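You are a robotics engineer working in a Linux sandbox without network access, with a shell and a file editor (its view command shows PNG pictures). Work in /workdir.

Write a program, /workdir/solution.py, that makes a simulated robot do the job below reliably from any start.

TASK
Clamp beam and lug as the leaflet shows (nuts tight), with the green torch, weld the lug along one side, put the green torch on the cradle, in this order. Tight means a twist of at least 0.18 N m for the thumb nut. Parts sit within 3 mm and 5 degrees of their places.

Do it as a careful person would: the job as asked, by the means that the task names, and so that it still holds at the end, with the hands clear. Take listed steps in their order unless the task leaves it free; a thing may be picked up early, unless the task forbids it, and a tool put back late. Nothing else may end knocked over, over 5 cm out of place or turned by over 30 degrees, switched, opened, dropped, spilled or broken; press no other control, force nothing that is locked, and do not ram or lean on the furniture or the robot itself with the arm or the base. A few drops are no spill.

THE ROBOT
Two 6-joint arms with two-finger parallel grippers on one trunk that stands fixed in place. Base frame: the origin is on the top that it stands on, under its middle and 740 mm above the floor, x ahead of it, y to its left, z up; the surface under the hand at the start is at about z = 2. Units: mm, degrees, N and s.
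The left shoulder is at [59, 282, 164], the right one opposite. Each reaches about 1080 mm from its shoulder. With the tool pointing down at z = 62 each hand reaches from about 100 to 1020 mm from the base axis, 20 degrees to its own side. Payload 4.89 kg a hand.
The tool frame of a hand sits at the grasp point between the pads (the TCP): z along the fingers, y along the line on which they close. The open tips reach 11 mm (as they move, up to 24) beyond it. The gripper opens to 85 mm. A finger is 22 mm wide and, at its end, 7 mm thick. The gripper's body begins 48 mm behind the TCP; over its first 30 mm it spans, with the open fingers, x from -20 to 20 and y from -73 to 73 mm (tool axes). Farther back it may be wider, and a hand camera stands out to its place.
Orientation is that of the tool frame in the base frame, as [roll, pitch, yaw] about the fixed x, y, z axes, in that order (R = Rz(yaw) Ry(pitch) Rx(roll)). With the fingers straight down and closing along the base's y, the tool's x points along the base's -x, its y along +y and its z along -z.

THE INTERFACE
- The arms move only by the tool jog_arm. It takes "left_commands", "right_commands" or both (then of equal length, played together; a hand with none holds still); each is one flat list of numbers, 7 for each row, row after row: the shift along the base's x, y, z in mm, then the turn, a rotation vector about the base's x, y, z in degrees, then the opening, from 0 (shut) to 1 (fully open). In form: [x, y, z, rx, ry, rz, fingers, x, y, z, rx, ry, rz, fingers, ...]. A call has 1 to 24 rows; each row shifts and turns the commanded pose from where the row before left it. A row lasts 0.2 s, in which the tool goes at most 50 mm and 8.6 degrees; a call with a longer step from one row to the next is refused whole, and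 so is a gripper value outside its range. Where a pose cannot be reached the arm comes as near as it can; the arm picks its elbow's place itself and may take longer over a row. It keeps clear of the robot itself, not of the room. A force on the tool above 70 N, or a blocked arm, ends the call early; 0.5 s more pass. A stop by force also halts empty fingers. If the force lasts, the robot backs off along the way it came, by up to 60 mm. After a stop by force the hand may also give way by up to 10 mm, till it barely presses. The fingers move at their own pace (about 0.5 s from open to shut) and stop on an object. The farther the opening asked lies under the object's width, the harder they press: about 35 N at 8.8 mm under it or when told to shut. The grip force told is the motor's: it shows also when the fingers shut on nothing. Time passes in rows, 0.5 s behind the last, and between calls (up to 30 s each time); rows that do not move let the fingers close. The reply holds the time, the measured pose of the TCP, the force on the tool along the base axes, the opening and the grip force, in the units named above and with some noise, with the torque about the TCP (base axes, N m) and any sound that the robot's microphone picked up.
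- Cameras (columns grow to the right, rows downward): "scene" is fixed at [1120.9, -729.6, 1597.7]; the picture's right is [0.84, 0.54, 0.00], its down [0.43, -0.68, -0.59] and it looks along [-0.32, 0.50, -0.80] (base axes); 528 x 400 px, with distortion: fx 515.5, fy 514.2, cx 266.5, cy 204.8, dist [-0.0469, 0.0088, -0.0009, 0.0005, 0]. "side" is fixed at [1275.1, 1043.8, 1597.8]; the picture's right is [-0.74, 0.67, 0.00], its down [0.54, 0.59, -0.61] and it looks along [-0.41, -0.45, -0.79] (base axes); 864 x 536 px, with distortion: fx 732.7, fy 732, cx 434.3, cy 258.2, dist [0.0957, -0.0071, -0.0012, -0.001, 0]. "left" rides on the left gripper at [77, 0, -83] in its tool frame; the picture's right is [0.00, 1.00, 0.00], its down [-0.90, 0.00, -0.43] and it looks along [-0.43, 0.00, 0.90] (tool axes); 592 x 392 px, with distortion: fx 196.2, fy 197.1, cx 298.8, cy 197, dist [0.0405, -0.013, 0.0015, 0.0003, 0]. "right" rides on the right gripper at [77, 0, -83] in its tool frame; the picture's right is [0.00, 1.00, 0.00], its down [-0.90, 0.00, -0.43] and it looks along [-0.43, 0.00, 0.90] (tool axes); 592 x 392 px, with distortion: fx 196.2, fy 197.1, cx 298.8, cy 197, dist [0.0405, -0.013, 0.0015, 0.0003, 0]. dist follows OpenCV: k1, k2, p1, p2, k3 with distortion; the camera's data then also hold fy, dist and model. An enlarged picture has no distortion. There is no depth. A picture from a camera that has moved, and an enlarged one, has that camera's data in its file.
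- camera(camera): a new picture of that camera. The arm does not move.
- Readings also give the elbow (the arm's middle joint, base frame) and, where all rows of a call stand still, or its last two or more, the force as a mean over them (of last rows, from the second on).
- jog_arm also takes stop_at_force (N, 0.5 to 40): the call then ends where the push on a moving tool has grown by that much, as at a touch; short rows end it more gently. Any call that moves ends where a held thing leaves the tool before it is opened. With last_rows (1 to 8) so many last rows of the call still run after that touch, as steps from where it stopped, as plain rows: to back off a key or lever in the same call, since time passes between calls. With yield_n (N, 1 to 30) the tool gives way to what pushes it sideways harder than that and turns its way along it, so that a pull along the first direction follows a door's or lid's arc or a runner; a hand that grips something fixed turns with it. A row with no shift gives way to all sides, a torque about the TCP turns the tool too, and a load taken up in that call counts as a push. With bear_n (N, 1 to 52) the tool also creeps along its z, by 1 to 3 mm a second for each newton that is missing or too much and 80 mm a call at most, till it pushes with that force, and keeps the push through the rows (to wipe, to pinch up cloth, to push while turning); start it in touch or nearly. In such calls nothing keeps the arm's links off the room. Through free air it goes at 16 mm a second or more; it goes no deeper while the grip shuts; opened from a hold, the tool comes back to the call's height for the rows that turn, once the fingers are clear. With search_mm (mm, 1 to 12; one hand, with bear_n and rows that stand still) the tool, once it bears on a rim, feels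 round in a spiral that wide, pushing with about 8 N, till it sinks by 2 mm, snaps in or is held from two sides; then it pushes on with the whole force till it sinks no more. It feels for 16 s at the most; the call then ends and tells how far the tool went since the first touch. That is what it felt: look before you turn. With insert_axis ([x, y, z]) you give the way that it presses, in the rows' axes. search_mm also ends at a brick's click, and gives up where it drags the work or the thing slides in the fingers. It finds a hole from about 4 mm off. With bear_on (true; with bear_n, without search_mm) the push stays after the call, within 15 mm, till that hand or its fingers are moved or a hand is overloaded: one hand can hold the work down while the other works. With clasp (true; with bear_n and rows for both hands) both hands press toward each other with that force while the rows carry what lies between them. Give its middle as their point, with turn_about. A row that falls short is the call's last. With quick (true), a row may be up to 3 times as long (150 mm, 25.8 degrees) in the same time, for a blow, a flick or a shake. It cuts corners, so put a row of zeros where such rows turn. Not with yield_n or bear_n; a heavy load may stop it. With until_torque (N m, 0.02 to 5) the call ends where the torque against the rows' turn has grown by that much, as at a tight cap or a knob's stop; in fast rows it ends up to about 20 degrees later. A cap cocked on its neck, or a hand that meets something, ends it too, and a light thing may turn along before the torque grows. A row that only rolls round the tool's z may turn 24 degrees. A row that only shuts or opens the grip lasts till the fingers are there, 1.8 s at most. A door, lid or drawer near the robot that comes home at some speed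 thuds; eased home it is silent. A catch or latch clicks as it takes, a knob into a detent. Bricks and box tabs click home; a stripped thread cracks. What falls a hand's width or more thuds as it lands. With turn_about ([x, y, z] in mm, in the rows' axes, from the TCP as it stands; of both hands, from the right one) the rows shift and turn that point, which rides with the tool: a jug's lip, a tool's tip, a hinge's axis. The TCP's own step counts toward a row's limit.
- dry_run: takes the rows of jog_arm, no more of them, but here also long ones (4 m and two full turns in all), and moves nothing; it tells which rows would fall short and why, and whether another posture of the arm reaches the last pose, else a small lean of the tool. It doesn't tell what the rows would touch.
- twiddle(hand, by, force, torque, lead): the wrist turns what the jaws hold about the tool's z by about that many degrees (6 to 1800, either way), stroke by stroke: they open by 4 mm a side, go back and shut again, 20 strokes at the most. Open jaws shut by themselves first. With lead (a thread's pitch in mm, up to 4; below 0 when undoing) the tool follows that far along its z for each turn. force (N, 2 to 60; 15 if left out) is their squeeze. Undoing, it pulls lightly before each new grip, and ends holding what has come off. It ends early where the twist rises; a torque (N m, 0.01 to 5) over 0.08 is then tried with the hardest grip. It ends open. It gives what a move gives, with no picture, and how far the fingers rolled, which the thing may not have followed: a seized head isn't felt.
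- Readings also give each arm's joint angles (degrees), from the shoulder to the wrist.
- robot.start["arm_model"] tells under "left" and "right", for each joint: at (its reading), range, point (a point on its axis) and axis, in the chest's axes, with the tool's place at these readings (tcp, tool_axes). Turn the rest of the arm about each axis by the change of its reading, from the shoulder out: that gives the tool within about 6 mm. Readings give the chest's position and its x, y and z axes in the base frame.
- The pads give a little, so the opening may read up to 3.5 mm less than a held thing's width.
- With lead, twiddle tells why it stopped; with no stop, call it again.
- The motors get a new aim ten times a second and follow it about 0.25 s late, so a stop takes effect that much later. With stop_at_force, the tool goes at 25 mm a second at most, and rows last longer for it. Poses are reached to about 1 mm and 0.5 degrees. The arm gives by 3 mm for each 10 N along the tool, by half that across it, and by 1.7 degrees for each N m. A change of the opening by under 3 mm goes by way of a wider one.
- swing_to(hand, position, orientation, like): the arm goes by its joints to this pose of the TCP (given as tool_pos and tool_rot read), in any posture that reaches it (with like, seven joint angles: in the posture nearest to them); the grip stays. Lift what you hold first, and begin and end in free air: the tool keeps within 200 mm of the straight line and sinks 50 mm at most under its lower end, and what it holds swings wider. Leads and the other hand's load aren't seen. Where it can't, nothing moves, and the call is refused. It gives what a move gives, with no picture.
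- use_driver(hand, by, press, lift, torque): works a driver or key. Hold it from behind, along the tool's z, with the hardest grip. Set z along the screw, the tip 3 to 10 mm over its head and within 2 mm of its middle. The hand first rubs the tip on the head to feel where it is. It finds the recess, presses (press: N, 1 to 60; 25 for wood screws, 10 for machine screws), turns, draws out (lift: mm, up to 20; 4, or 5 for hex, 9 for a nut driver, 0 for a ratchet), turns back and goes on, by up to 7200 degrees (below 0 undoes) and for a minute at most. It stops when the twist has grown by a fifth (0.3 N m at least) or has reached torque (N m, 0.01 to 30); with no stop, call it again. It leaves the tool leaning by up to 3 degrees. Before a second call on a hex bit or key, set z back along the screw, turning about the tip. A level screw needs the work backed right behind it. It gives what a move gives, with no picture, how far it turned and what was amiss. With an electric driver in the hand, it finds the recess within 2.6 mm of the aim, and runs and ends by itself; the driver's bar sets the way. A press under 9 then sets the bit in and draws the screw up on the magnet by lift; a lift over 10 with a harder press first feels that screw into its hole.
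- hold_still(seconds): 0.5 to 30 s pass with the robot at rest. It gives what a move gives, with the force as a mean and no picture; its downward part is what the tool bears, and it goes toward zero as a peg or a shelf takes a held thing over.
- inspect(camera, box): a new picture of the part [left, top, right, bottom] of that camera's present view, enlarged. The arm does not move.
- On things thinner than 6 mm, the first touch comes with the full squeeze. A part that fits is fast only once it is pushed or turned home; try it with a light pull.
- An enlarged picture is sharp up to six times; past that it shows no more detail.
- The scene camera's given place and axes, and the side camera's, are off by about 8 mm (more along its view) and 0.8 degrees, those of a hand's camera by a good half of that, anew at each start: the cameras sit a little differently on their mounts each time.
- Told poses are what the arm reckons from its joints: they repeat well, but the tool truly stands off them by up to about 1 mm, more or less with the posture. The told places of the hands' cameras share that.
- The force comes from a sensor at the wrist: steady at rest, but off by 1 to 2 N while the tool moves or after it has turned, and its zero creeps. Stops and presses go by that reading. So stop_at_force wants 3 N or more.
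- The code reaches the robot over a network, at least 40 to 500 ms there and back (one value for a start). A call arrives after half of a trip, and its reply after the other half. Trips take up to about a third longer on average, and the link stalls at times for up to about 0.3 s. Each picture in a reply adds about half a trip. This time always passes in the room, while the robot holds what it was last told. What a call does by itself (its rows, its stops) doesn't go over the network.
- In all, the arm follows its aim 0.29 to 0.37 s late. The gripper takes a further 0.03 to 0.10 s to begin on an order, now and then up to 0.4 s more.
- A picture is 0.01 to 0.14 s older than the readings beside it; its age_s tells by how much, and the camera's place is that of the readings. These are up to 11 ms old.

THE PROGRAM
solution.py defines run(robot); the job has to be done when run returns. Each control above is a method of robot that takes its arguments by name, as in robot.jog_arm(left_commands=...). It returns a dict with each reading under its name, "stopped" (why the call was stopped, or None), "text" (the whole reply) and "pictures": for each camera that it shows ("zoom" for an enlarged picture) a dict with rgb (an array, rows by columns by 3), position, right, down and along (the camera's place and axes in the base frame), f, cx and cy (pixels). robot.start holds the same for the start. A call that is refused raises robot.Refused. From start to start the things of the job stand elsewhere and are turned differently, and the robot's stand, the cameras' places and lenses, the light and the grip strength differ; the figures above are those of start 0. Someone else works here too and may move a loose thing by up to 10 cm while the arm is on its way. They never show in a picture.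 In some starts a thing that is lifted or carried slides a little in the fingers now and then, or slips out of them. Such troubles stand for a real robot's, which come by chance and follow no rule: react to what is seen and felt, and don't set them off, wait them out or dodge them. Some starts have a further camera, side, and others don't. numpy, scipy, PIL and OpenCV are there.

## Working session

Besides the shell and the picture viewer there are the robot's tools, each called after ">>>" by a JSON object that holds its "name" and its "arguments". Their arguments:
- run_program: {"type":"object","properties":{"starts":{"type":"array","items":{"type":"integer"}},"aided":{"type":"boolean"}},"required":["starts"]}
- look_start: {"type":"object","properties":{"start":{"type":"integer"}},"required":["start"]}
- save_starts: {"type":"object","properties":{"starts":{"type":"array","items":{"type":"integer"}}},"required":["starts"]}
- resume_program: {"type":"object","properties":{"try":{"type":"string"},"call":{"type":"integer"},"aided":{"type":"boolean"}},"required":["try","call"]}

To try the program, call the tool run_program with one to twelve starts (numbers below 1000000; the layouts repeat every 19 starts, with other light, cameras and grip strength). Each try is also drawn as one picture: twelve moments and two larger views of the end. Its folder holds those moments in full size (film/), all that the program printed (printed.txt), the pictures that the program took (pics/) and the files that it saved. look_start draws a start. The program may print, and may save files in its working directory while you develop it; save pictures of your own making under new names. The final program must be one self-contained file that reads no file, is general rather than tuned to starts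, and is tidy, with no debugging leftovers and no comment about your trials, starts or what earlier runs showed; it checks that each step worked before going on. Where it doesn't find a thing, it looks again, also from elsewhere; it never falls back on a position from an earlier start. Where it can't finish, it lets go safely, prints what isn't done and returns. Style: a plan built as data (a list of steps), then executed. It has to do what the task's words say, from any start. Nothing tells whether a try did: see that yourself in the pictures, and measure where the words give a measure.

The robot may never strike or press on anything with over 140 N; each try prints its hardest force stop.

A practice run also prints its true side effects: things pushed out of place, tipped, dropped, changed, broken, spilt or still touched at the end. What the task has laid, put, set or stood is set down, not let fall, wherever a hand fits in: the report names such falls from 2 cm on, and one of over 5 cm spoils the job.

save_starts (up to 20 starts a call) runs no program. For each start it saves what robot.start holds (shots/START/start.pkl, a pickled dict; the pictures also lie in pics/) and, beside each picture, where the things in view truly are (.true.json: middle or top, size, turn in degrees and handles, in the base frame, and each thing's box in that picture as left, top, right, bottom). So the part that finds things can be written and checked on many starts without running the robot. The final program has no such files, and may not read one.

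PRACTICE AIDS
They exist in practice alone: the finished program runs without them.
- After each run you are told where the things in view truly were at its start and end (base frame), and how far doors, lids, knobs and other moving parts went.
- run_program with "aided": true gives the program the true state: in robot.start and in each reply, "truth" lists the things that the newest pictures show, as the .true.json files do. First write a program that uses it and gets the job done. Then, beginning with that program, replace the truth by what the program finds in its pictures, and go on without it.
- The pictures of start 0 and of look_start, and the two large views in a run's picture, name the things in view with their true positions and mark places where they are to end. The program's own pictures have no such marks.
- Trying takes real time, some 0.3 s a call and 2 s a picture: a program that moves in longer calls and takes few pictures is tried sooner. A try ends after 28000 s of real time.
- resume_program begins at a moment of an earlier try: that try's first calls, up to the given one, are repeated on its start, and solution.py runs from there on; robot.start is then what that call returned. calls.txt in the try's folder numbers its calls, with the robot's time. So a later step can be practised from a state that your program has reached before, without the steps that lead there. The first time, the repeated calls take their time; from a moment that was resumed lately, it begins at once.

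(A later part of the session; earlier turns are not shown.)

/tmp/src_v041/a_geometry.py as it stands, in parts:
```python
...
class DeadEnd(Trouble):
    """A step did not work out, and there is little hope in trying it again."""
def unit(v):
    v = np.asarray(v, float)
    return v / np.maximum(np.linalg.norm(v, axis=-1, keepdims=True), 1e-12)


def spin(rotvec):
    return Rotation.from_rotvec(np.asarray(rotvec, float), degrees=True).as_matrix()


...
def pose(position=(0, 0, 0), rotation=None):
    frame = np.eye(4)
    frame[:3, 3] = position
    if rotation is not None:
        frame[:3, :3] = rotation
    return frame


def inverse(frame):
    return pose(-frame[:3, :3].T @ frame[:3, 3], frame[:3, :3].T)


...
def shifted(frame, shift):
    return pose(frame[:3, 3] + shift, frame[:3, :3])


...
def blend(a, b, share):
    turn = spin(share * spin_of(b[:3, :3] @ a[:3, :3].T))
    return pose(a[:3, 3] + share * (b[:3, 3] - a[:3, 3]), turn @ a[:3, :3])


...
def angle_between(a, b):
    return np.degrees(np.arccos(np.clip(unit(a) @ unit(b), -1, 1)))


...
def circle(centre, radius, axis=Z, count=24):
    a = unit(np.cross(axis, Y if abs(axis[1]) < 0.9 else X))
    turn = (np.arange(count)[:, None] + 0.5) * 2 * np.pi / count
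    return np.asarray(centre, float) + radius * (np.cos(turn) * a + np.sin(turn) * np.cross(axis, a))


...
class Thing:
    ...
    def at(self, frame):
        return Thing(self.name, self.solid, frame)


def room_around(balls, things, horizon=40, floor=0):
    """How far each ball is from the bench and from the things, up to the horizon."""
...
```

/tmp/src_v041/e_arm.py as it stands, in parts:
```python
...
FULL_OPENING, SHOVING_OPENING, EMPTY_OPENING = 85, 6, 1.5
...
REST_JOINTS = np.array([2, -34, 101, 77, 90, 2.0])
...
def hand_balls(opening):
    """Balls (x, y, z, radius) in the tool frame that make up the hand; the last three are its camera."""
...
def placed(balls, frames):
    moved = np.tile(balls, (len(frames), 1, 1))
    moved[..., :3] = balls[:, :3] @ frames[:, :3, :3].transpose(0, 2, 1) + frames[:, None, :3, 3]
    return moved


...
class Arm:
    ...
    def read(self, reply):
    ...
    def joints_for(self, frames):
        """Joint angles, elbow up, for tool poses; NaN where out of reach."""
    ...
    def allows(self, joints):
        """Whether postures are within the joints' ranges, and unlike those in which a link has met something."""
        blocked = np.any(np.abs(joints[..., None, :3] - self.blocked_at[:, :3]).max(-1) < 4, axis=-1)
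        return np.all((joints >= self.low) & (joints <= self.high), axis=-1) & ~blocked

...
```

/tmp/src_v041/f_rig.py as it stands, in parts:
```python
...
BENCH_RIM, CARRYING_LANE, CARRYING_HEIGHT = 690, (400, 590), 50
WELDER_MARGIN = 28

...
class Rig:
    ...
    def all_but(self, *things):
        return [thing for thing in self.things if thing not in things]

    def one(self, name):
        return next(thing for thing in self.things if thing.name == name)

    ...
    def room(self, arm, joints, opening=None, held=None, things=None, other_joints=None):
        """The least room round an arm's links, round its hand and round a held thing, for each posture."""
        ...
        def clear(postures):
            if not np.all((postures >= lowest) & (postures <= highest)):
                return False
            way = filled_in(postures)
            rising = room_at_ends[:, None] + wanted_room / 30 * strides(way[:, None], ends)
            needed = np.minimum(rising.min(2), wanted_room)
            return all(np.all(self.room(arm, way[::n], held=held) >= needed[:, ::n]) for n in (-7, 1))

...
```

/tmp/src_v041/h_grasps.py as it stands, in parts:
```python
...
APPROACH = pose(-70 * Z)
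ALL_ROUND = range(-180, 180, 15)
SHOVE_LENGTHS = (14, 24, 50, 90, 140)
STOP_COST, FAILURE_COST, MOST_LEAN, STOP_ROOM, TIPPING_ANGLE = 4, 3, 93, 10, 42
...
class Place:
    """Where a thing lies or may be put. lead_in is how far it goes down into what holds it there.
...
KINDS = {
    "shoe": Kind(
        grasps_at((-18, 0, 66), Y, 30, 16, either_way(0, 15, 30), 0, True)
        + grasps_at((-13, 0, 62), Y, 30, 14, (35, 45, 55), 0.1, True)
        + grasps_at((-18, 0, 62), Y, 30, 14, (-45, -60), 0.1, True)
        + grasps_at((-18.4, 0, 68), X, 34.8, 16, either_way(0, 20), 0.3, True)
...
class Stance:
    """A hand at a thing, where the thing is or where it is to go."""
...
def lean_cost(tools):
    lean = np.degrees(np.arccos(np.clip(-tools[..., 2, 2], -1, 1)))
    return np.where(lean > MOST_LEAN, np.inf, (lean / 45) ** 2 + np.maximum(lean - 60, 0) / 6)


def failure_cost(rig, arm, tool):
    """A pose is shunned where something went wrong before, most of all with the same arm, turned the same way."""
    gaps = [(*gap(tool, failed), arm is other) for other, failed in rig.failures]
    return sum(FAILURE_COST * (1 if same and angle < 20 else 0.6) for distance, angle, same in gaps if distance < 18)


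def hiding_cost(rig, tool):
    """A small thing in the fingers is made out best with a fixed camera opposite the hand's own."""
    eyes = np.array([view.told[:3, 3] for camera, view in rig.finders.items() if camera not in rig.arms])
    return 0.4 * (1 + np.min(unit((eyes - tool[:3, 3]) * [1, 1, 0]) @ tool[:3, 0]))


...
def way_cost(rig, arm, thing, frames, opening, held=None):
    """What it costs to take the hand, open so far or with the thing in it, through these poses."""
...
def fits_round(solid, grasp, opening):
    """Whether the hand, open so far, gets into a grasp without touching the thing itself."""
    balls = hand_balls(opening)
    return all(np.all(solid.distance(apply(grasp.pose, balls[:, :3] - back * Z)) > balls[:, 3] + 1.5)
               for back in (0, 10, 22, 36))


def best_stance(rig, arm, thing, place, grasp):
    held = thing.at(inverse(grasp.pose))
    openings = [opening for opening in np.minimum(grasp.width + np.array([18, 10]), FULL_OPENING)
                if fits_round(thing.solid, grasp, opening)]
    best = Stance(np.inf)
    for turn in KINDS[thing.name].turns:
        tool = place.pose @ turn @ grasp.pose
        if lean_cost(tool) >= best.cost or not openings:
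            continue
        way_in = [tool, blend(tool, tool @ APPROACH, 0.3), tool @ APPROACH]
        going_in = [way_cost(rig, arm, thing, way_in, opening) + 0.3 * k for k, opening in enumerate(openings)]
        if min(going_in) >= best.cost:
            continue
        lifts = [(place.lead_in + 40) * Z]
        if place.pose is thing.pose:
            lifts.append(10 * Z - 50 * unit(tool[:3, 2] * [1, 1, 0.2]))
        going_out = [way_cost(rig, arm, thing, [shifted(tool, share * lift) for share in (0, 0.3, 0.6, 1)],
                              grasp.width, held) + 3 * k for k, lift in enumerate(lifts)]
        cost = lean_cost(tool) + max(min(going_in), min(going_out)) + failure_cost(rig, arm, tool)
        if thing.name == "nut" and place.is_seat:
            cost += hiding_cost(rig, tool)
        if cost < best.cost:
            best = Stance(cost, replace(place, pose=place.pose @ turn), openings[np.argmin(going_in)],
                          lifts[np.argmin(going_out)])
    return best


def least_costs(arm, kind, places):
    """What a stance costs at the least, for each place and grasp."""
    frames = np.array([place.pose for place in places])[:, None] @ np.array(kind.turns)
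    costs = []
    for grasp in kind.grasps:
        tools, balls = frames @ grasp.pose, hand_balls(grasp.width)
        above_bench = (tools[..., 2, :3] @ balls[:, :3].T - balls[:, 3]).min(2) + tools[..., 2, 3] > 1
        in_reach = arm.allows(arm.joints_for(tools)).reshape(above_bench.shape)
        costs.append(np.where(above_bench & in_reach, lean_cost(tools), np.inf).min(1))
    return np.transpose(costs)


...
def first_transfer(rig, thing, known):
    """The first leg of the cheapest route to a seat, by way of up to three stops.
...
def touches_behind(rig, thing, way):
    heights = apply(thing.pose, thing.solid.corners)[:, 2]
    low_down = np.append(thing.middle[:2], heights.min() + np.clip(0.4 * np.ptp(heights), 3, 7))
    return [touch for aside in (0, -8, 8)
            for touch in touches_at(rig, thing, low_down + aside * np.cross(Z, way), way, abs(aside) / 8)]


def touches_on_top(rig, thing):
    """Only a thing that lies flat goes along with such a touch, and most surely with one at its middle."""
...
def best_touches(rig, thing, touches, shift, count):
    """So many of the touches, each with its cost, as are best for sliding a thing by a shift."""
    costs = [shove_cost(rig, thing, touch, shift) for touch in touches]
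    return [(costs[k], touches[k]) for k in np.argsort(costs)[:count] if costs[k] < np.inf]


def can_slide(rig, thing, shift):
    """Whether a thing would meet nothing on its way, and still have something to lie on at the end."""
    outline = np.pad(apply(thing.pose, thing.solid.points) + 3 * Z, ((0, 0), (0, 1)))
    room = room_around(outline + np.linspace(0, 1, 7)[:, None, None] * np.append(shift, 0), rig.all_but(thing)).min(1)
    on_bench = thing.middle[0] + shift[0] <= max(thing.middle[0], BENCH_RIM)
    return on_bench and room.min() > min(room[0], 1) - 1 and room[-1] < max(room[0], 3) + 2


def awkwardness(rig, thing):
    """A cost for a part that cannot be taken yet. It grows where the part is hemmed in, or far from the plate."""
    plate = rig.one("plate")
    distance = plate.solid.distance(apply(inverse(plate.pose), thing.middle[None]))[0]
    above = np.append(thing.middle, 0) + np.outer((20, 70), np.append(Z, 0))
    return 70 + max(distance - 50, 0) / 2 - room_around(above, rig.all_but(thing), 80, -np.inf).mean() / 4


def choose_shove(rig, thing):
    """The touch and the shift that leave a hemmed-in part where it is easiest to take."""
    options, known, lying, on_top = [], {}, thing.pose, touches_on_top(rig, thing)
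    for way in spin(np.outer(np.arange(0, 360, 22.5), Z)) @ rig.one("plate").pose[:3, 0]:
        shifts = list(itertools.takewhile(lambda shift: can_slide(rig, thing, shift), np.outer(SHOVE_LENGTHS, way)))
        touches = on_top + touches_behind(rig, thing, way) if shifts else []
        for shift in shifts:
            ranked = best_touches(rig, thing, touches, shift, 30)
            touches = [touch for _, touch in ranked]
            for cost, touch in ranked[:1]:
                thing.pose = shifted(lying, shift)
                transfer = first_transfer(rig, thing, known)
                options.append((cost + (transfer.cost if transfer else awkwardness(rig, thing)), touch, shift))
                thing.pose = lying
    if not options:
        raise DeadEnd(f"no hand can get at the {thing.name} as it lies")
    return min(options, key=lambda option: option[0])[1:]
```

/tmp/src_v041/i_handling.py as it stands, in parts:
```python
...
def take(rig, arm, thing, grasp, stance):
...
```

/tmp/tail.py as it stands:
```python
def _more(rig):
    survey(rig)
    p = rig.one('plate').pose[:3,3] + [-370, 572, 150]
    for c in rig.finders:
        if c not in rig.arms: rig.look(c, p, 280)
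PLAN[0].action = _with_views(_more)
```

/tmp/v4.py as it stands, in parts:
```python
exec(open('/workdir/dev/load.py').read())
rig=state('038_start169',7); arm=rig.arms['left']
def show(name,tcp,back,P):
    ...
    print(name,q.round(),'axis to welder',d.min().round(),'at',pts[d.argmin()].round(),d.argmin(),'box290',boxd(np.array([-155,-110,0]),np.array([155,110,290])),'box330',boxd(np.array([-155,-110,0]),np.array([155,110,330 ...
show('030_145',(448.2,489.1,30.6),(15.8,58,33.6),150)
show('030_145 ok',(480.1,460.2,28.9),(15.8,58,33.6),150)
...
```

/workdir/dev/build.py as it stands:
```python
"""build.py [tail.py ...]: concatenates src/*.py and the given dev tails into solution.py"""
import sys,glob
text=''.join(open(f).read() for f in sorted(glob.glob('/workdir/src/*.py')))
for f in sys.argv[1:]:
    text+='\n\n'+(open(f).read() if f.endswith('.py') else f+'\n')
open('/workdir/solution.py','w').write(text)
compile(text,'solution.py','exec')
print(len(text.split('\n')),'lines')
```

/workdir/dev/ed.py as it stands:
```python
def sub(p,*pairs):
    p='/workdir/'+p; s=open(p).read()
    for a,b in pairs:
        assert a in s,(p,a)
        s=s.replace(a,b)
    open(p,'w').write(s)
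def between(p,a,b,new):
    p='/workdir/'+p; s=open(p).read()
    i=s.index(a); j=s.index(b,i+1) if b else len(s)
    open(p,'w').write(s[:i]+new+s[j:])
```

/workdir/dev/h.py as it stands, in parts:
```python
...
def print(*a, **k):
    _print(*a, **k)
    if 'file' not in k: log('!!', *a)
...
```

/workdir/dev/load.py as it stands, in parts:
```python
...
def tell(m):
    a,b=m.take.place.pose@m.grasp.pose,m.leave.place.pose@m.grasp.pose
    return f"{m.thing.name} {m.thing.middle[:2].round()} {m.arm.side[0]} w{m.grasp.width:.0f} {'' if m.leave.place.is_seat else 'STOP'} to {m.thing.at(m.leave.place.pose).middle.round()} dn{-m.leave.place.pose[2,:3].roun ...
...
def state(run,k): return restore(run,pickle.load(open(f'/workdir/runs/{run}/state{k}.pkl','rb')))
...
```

View /workdir/dev/t.png

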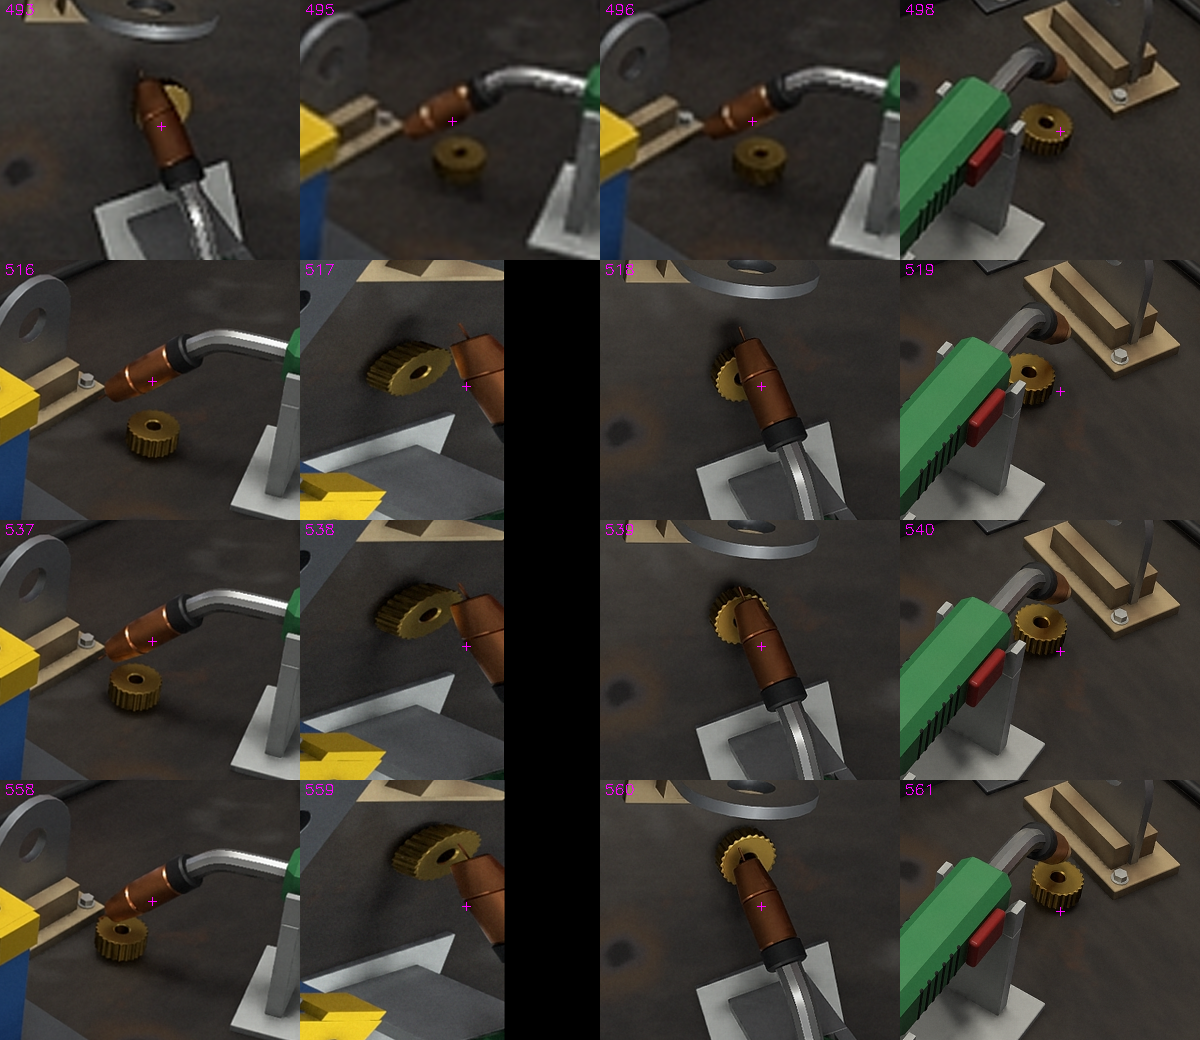

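```bash
cd /workdir && cat > /tmp/g6.py <<'E'
exec(open('/workdir/dev/load.py').read())
rig=state('021_start112',7); thing=[t for t in rig.all_but(*rig.fitted) if t.name=='nut'][0]
kind=KINDS['nut']; others=rig.all_but(thing); turns=np.array(kind.turns)
def hand_room(p):
    best=-99
    for g in kind.grasps:
        tools=pose(p)@turns@g.pose
        if not np.isfinite(lean_cost(tools[0])): continue
        for op in (g.width+10,):
            if not fits_round(thing.solid,g,op): continue
            r=np.min([room_around(placed(hand_balls(op),tools@pose(-b*Z)),others).min(1) for b in (0,21,70)],axis=0)
            for k in np.argsort(-r)[:8]:
                if r[k]<=best: break
                if any(a.allows(q:=a.joints_for([tools[k],tools[k]@APPROACH])).all() and rig.room(a,q,op,None,others,REST_JOINTS)[0].min()>2 for a in rig.arms.values()): best=r[k]; break
    return best
xs=range(438,500,6)
print('   ',*['%4d'%x for x in xs])
for y in range(530,455,-6): print(y,*['%4.0f'%hand_room(np.array([x,y,0.])) for x in xs],flush=True)
E
cat > /tmp/g7.py <<'E'
exec(open('/workdir/dev/load.py').read())
np.set_printoptions(precision=0,suppress=True,linewidth=200)
rig=state('021_start112',7); thing=[t for t in rig.all_but(*rig.fitted) if t.name=='nut'][0]
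exec(open('/tmp/v4.py').read().split("show('030_145',")[0].split('\n',2)[2].replace('arm.','rig.arms["left"].'))
show('021 end',(467.6,510.3,30.5),(16,59.5,34),200)
for WELDER_MARGIN,p in ((28,(462,499)),(28,(464,488)),(20,(462,499))):
  thing.pose=pose([*p,0.]); print('==',WELDER_MARGIN,p)
  for way in spin(np.outer(np.arange(0, 360, 22.5), Z)) @ rig.one("plate").pose[:3, 0]:
    shifts = list(itertools.takewhile(lambda shift: can_slide(rig, thing, shift), np.outer((8,14,19,24,36,50), way)))
    tb=touches_behind(rig,thing,way); out=[]
    for sh in shifts:
        r=best_touches(rig,thing,tb,sh,30); tb=[t for _,t in r]
        for c,t in r[:1]: out.append(f"{np.linalg.norm(sh):.0f}:{c:.1f}{t.arm.side[0]}{angle_between(t.pose[:3,2],-Z):.0f}/{t.cost:.0f}")
    if out: print(round(np.degrees(np.arctan2(way[1],way[0]))),*out,flush=True)
E
export OMP_NUM_THREADS=1 OPENBLAS_NUM_THREADS=1; timeout 200 python /tmp/g6.py > /tmp/g6.txt 2>&1 & timeout 200 python /tmp/g7.py > /tmp/g7.txt 2>&1; wait; cat /tmp/g6.txt /tmp/g7.txt
```

```text
     438  444  450  456  462  468  474  480  486  492  498
530    6    6    2    6    3   -0   -4   -3   -4   -6   -4
524    6    6    6    6    1   -4   -5   -4   -6   -7   -6
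518    1    3    5    3    0   -2   -0   -1   -2   -4   -6
512   -1   -1   -0    0   -2   -2   -1   -1   -2   -1   -4
506   -2   -1   -4   -3   -2   -1    1    0   -2   -2   -3
500   -1   -1   -1   -3    0    3    4    1   -0   -1   -5
494    1   -0    1    2    3    4    1    1    1    1   -1
488    3    3    4    5    5    5    2    3    3    4    2
482    6    6    5    5    4    3    4    4    4    5    4
476    6    6    5    4    4    5    5    5    5    5    5
470    4    4    5    5    5    5    5    5    5    5    5
464    1    4    5    5    5    5    5    5    5    5    5
458    3    5    5    5    5    5    5    6    6    6    6
021 end [-47.  31. 108.  81.  65.  15.] axis to welder 69.0 at [346. 712. 313.] 72 box290 68.0 box330 47.0 elbow [217. 576. 527.] end [394. 763. 232.]
== 28 (462, 499)
90 8:3.5l35/0
113 8:4.0l48/0
135 8:3.3l35/0
158 8:3.6l35/0
-180 8:3.8l48/0 14:7.4l60/1 19:7.4l60/1
-157 8:4.9l48/1 14:6.8l48/1 19:8.9l60/0 24:11.2l60/1
-135 8:5.3l60/1 14:6.2l60/1 19:9.7l60/1 24:12.2l60/1
-112 8:6.3l35/1 14:8.6l35/1 19:10.2l60/1
-90 8:5.6l35/0 14:7.8l60/1 19:8.8l48/1
-67 8:5.4l48/0 14:7.2l48/1
-45 8:5.2l48/0 14:6.2l60/0
-22 8:5.5l60/0 14:6.6l60/1 19:7.9l60/1
0 8:6.6l60/1 14:6.8l60/1 19:7.6l60/1 24:9.1l60/1
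23 8:12.3l60/1 14:12.4l60/1 19:12.2l60/1 24:12.2l60/1 36:12.4l60/1
68 8:3.8l35/1 14:4.9l48/1
== 28 (464, 488)
90 8:0.6l20/0 14:1.4l35/0 19:2.8l35/0
113 8:0.7l20/0 14:1.1l35/0 19:3.3l35/0
135 8:0.7l20/0 14:1.4l35/0 19:3.1l35/1
158 8:1.0l35/0 14:1.3l35/0 19:3.3l35/1
-180 8:1.3l35/0 14:2.2l35/1 19:2.9l35/1 24:3.8l35/1
-157 8:2.0l35/1 14:2.3l35/1 19:3.4l35/1 24:4.1l35/1
-135 8:3.7l60/0 14:4.5l60/0 19:7.2l48/1 24:7.3l48/1 36:7.3l48/1
-112 8:6.9l60/1 14:7.8l60/1
-90 8:10.5l60/1
-67 8:12.5l60/1 14:15.2l60/1
45 8:2.6l35/1 14:2.5l35/1 19:2.6l35/1 24:5.0l35/1
68 8:1.4l35/0 14:2.5l35/1 19:3.3l35/0
== 20 (462, 499)
90 8:3.5l35/0
113 8:4.0l48/0
135 8:3.3l35/0
158 8:3.6l35/0
-180 8:3.8l48/0 14:7.4l60/1 19:7.4l60/1 24:9.7l60/1
-157 8:4.9l48/1 14:6.7l60/0 19:7.1l60/0 24:7.9l60/0
-135 8:5.3l60/1 14:6.2l60/1 19:7.8l60/0 24:9.0l60/0
-112 8:6.3l35/1 14:7.4l60/1 19:8.1l60/1
-90 8:5.6l35/0 14:7.3l35/1 19:8.7l60/1
-67 8:4.9l35/0 14:7.1l48/1 19:9.8l60/1 24:11.2l60/1
-45 8:4.9l48/0 14:6.2l60/0
-22 8:5.3l48/0 14:6.6l60/1 19:7.9l60/1
0 8:6.0l48/1 14:6.7l60/1 19:7.5l60/1 24:9.1l60/1
23 8:11.4l48/1 14:11.5l48/1 19:11.3l48/1 24:11.5l48/1 36:12.3l60/1
68 8:3.8l35/1 14:4.9l48/1
```

```bash
cd /workdir && grep -n -A6 "^def circle" src/a_geometry.py && python - <<'E'
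exec(open('dev/ed.py').read())
between('src/h_grasps.py','def best_stance','def least_costs','''def best_lift(rig, arm, thing, place, tool, grasp):
    """The cost and the shift of lifting a thing straight up or else, from under something, back or to a side."""
    def cost_of(lift, *then_up):
        shifts = [*np.outer((0, 0.3, 0.6, 1), lift), *(lift + np.outer(then_up, Z))]
        frames = [shifted(tool, shift) for shift in shifts]
        return way_cost(rig, arm, thing, frames, grasp.width, thing.at(inverse(grasp.pose)))

    up, back = (place.lead_in + 40) * Z, 10 * Z - 50 * unit(tool[:3, 2] * [1, 1, 0.2])
    options = [(cost_of(up), up)]
    if place.pose is thing.pose:
        options.append((cost_of(back) + 3, back))
        if all(cost == np.inf for cost, _ in options):
            options += [(cost_of(aside, 15, 30, 45, 60) + 5, aside) for aside in circle(8 * Z, 35, Z, 12)]
    return min(options, key=lambda option: option[0])


def best_stance(rig, arm, thing, place, grasp):
    openings = [opening for opening in np.minimum(grasp.width + np.array([18, 10]), FULL_OPENING)
                if fits_round(thing.solid, grasp, opening)]
    best = Stance(np.inf)
    for turn in KINDS[thing.name].turns:
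        tool = place.pose @ turn @ grasp.pose
        if lean_cost(tool) >= best.cost or not openings:
            continue
        way_in = [tool, blend(tool, tool @ APPROACH, 0.3), tool @ APPROACH]
        going_in = [way_cost(rig, arm, thing, way_in, opening) + 0.3 * k for k, opening in enumerate(openings)]
        if min(going_in) >= best.cost:
            continue
        going_out, lift = best_lift(rig, arm, thing, place, tool, grasp)
        cost = lean_cost(tool) + max(min(going_in), going_out) + failure_cost(rig, arm, tool)
        if thing.name == "nut" and place.is_seat:
            cost += hiding_cost(rig, tool)
        if cost < best.cost:
            best = Stance(cost, replace(place, pose=place.pose @ turn), openings[np.argmin(going_in)], lift)
    return best


''')
E
cat > /tmp/g8.py <<'E'
exec(open('/workdir/dev/load.py').read())
np.set_printoptions(precision=0,suppress=True,linewidth=200)
rig=state('021_start112',7); thing=[t for t in rig.all_but(*rig.fitted) if t.name=='nut'][0]
known={}
for p in eval(sys.argv[1]):
    thing.pose=pose([*p,0.]); t=time.process_time(); m=first_transfer(rig,thing,known)
    if m:
        tool=m.take.place.pose@m.grasp.pose
        print(p,tell(m)[16:],'lift',m.take.lift,'from az',round(np.degrees(np.arctan2(-tool[1,2],-tool[0,2]))),'gc',m.grasp.cost,f'{time.process_time()-t:.0f}s',flush=True)
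    else: print(p,None,f'{time.process_time()-t:.0f}s',flush=True)
E
export OMP_NUM_THREADS=1 OPENBLAS_NUM_THREADS=1; timeout 200 python /tmp/g8.py "[(464,488),(455,485),(444,486),(462,499),(464,492),(468,498)]" > /tmp/a.txt 2>&1 & timeout 200 python /tmp/g8.py "[(467,485),(460,479),(472,489),(475,494),(450,490),(440,478)]" > /tmp/b.txt 2>&1; wait; cat /tmp/a.txt /tmp/b.txt
```

```text
100:def circle(centre, radius, axis=Z, count=24):
101-    a = unit(np.cross(axis, Y if abs(axis[1]) < 0.9 else X))
102-    turn = (np.arange(count)[:, None] + 0.5) * 2 * np.pi / count
103-    return np.asarray(centre, float) + radius * (np.cos(turn) * a + np.sin(turn) * np.cross(axis, a))
104-
105-
106-def turned(origin, profile, axis=Z):
(464, 488) None 7s
(455, 485) None 8s
(444, 486) l w29 STOP to [320.  29.   9.] dn[-0.  0. -1.] cost 16.5 (6.9 3.0) lean 45 45 lift [ 38. -32.  20.] from az -40 gc 2 18s
(462, 499) None 6s
(464, 492) None 6s
(468, 498) None 6s
(467, 485) l w29 STOP to [320.  29.   9.] dn[-0.  0. -1.] cost 14.2 (5.2 1.9) lean 35 35 lift [ 31. -37.  24.] from az -50 gc 2.5 19s
(460, 479) l w29 STOP to [320.  29.   9.] dn[-0.  0. -1.] cost 14.1 (6.8 2.2) lean 45 45 lift [ 38. -32.  20.] from az -40 gc 0.5 10s
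(472, 489) None 7s
(475, 494) None 5s
(450, 490) None 8s
(440, 478) None 7s
```

```bash
cd /workdir && cat > /tmp/g9.py <<'E'
exec(open('/workdir/dev/load.py').read())
np.set_printoptions(precision=0,suppress=True,linewidth=200)
rig=state('021_start112',7); thing=[t for t in rig.all_but(*rig.fitted) if t.name=='nut'][0]
kind=KINDS['nut']; others=rig.all_but(thing)
thing.pose=pose([*eval(sys.argv[1]),0.])
for gi,g in enumerate(kind.grasps):
  op=g.width+10
  if not fits_round(thing.solid,g,op): continue
  for turn in kind.turns:
    tool=thing.pose@turn@g.pose
    if not np.isfinite(lean_cost(tool)): continue
    for a in rig.arms.values():
        c=way_cost(rig,a,thing,[tool, blend(tool, tool @ APPROACH, 0.3), tool @ APPROACH],op)
        if c<np.inf:
            held=thing.at(inverse(g.pose)); res=[]
            for name,l in [('up',55*Z),('back',10 * Z - 50 * unit(tool[:3, 2] * [1, 1, 0.2])),('in',-60*tool[:3,2]),('flat',6*Z-35*unit(tool[:3,2]*[1,1,0]))]:
                q=a.joints_for([shifted(tool,s*l) for s in (0,.3,.6,1)]); r=rig.room(a,q,g.width,held,others,REST_JOINTS); res.append(f'{name} h{r[1]} l{r[2,1:].min():.0f}')
            print(gi,a.side[0],'lean',round(angle_between(tool[:3,2],-Z)),'az',round(np.degrees(np.arctan2(-tool[1,2],-tool[0,2]))),f'{c:.1f}','out %.1f'%best_lift(rig,a,thing,Place(thing.pose,15),tool,g)[0],*res)
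E
python /tmp/g9.py "(464,488)" | head -20;  python /tmp/g9.py "(455,485)" | head
```

```text
1 l lean 15 az 170 5.1 out inf up h[-3. -2. -2. -4.] l-8 back h[-3. -6. -6.  2.] l-8 in h[-3. -4. -4.  2.] l-9 flat h[-3. -5. -5. -2.] l2
1 l lean 15 az 180 2.8 out inf up h[-0.  0.  0. -2.] l-9 back h[-0. -2. -2.  7.] l-7 in h[-0. -1. -1.  4.] l-9 flat h[-0. -2. -2. -1.] l2
1 l lean 15 az -170 2.4 out inf up h[3. 3. 2. 0.] l-8 back h[3. 2. 2. 9.] l-6 in h[3. 2. 2. 5.] l-9 flat h[ 3.  2.  2. -1.] l2
1 l lean 15 az -160 2.3 out inf up h[4. 4. 3. 2.] l-8 back h[4. 4. 4. 4.] l-7 in h[4. 4. 4. 6.] l-9 flat h[ 4.  5.  5. -1.] l2
1 l lean 15 az -140 1.9 out inf up h[1. 1. 2. 2.] l-8 back h[ 1.  0.  0. -0.] l-6 in h[1. 1. 0. 6.] l-9 flat h[ 1.  0.  0. -3.] l2
1 l lean 15 az -130 2.9 out inf up h[-2. -1.  0. -0.] l-8 back h[-2. -4. -4. -1.] l-8 in h[-2. -2. -3.  5.] l-9 flat h[ -2.  -4.  -3. -11.] l2
2 l lean 15 az 170 4.9 out inf up h[-3. -2. -2. -4.] l-8 back h[-3. -6. -6.  2.] l-8 in h[-3. -4. -4.  2.] l-9 flat h[-3. -5. -5. -2.] l2
2 l lean 15 az 180 2.6 out inf up h[-0.  0.  0. -2.] l-9 back h[-0. -2. -2.  7.] l-7 in h[-0. -1. -1.  4.] l-9 flat h[-0. -2. -2. -1.] l2
2 l lean 15 az -170 4.0 out inf up h[2. 3. 2. 0.] l-8 back h[2. 2. 2. 9.] l-6 in h[2. 2. 2. 5.] l-9 flat h[ 2.  2.  2. -1.] l2
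2 l lean 15 az -130 2.7 out inf up h[-2. -1.  0. -0.] l-8 back h[-2. -4. -4. -1.] l-8 in h[-2. -2. -3.  5.] l-9 flat h[ -2.  -4.  -3. -11.] l2
1 l lean 15 az 170 3.7 out inf up h[-2. -0. -1. -5.] l-9 back h[-2. -2. -2. -6.] l-6 in h[-2. -2.  2.  6.] l-8 flat h[ -2.  -2.  -0. -11.] l-2
1 l lean 15 az -140 2.0 out inf up h[ 4.  3.  2. -0.] l-9 back h[ 4.  3. -1. -6.] l-7 in h[4. 4. 4. 9.] l-8 flat h[ 4.  4.  0. -9.] l2
1 l lean 15 az -130 1.8 out inf up h[ 2.  2.  0. -2.] l-9 back h[ 2.  1. -0. -6.] l-7 in h[2. 1. 3. 7.] l-8 flat h[ 2. -3. -9. -8.] l2
2 l lean 15 az 170 3.5 out inf up h[-2. -0. -1. -5.] l-9 back h[-2. -2. -2. -6.] l-6 in h[-2. -2.  2.  6.] l-8 flat h[ -2.  -2.  -0. -11.] l-2
2 l lean 15 az -130 1.6 out inf up h[ 2.  2.  0. -2.] l-9 back h[ 2.  1. -0. -6.] l-7 in h[2. 1. 3. 7.] l-8 flat h[ 2. -3. -9. -8.] l2
```

```bash
cd /workdir && cp /tmp/src_v041/h_grasps.py src/h_grasps.py && python - <<'E'
exec(open('dev/ed.py').read())
sub('src/h_grasps.py',
("SHOVE_LENGTHS = (14, 24, 50, 90, 140)","SHOVE_LENGTHS, SHOVE_SCATTER = (14, 19, 24, 50, 90, 140), 5"),
("""    best = Stance(np.inf)
    for turn in KINDS[thing.name].turns:
        tool = place.pose @ turn @ grasp.pose
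        if lean_cost(tool) >= best.cost or not openings:
            continue
""","""    turns, best = np.array(KINDS[thing.name].turns), Stance(np.inf)
    hands = [placed(hand_balls(opening), place.pose @ turns @ grasp.pose) for opening in openings]
    has_room = np.any([room_around(balls, rig.all_but(thing), 1).min(1) > 0 for balls in hands], axis=0)
    for turn in turns[has_room]:
        tool = place.pose @ turn @ grasp.pose
        if lean_cost(tool) >= best.cost:
            continue
"""))
between('src/h_grasps.py','def choose_shove',None,'''def cost_after(rig, thing, shift, known):
    """What it would cost to fit a thing that has slid by a shift."""
    lying, thing.pose = thing.pose, shifted(thing.pose, shift)
    transfer = first_transfer(rig, thing, known)
    cost = transfer.cost if transfer else awkwardness(rig, thing)
    thing.pose = lying
    return cost


def possible_shoves(rig, thing):
    """The shifts by which a thing can be slid, each with the cost of its best touch and that touch."""
    on_top = touches_on_top(rig, thing)
    for way in spin(np.outer(np.arange(0, 360, 22.5), Z)) @ rig.one("plate").pose[:3, 0]:
        shifts = list(itertools.takewhile(lambda shift: can_slide(rig, thing, shift), np.outer(SHOVE_LENGTHS, way)))
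        touches = on_top + touches_behind(rig, thing, way) if shifts else []
        for shift in shifts:
            ranked = best_touches(rig, thing, touches, shift, 30)
            touches = [touch for _, touch in ranked]
            if ranked:
                yield shift, *ranked[0]


def choose_shove(rig, thing):
    """The touch and the shift that leave a hemmed-in part easiest to take, even if it slides a little astray."""
    known, best, least = {}, None, np.inf
    options = [(cost + cost_after(rig, thing, shift, known), cost, touch, shift)
               for shift, cost, touch in possible_shoves(rig, thing)]
    for as_aimed, cost, touch, shift in sorted(options, key=lambda option: option[0]):
        if as_aimed < least:
            astray = np.mean([cost_after(rig, thing, end, known) for end in circle(shift, SHOVE_SCATTER, Z, 5)])
            total = max(as_aimed, cost + astray)
            if total < least:
                best, least = (touch, shift), total
    if not best:
        raise DeadEnd(f"no hand can get at the {thing.name} as it lies")
    return best
''')
sub('src/f_rig.py',("WELDER_MARGIN = 28","WELDER_MARGIN = 25"))
E
cat > /tmp/g10.py <<'E'
exec(open('/workdir/dev/load.py').read())
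np.set_printoptions(precision=0,suppress=True,linewidth=200)
rig=state('021_start112',7); thing=[t for t in rig.all_but(*rig.fitted) if t.name=='nut'][0]
_ca=cost_after; seen=[]
def cost_after(rig,thing,shift,known):
    c=_ca(rig,thing,shift,known); seen.append((*(thing.pose[:2,3]+shift[:2]),c)); return c
for p in eval(sys.argv[1]):
    thing.pose=pose([*p,0.]); t=time.process_time(); seen.clear()
    tc,sh=choose_shove(rig,thing)
    e=np.array(p)+sh[:2]
    print(p,'->',e,'aside',tc.cost,'lean',round(angle_between(tc.pose[:3,2],-Z)),'costs',[round(c) for x,y,c in seen if np.hypot(x-e[0],y-e[1])<5.1],len(seen),f'{time.process_time()-t:.0f}s',flush=True)
E
export OMP_NUM_THREADS=1 OPENBLAS_NUM_THREADS=1; timeout 330 python /tmp/g10.py "[(462,499)]" > /tmp/a.txt 2>&1 & timeout 330 python /tmp/g10.py "[(464,488)]" > /tmp/b.txt 2>&1; wait; cat /tmp/a.txt /tmp/b.txt
```

```text
(462, 499) -> [471. 477.] aside 1.0 lean 60 costs [13, 12, 13, 12, 11, 11, 11, 13, 12] 55 120s
(464, 488) -> [454. 478.] aside 0.0 lean 60 costs [13, 13, 13, 12, 14, 16, 14] 29 87s
```

```bash
cd /workdir && python dev/build.py && awk 'length>120' solution.py | wc -l && python -m py_compile solution.py && grep -n -i -E "pickle|open\(|truth|DEV|debug|start [0-9]|TODO" solution.py; rm -rf /tmp/src_v042; cp -r src /tmp/src_v042; cp solution.py /tmp/solution_v042.py; diff /tmp/solution_v041.py solution.py | head -40
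```

```text
2186 lines
0
889c889
< WELDER_MARGIN = 28
---
> WELDER_MARGIN = 25
1297c1297
< SHOVE_LENGTHS = (14, 24, 50, 90, 140)
---
> SHOVE_LENGTHS, SHOVE_SCATTER = (14, 19, 24, 50, 90, 140), 5
1509,1510c1509,1512
<     best = Stance(np.inf)
<     for turn in KINDS[thing.name].turns:
---
>     turns, best = np.array(KINDS[thing.name].turns), Stance(np.inf)
>     hands = [placed(hand_balls(opening), place.pose @ turns @ grasp.pose) for opening in openings]
>     has_room = np.any([room_around(balls, rig.all_but(thing), 1).min(1) > 0 for balls in hands], axis=0)
>     for turn in turns[has_room]:
1512c1514
<         if lean_cost(tool) >= best.cost or not openings:
---
>         if lean_cost(tool) >= best.cost:
1704,1706c1706,1717
< def choose_shove(rig, thing):
<     """The touch and the shift that leave a hemmed-in part where it is easiest to take."""
<     options, known, lying, on_top = [], {}, thing.pose, touches_on_top(rig, thing)
---
> def cost_after(rig, thing, shift, known):
>     """What it would cost to fit a thing that has slid by a shift."""
>     lying, thing.pose = thing.pose, shifted(thing.pose, shift)
>     transfer = first_transfer(rig, thing, known)
>     cost = transfer.cost if transfer else awkwardness(rig, thing)
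>     thing.pose = lying
>     return cost
> 
> 
> def possible_shoves(rig, thing):
>     """The shifts by which a thing can be slid, each with the cost of its best touch and that touch."""
>     on_top = touches_on_top(rig, thing)
1713,1718c1724,1739
<             for cost, touch in ranked[:1]:
<                 thing.pose = shifted(lying, shift)
```

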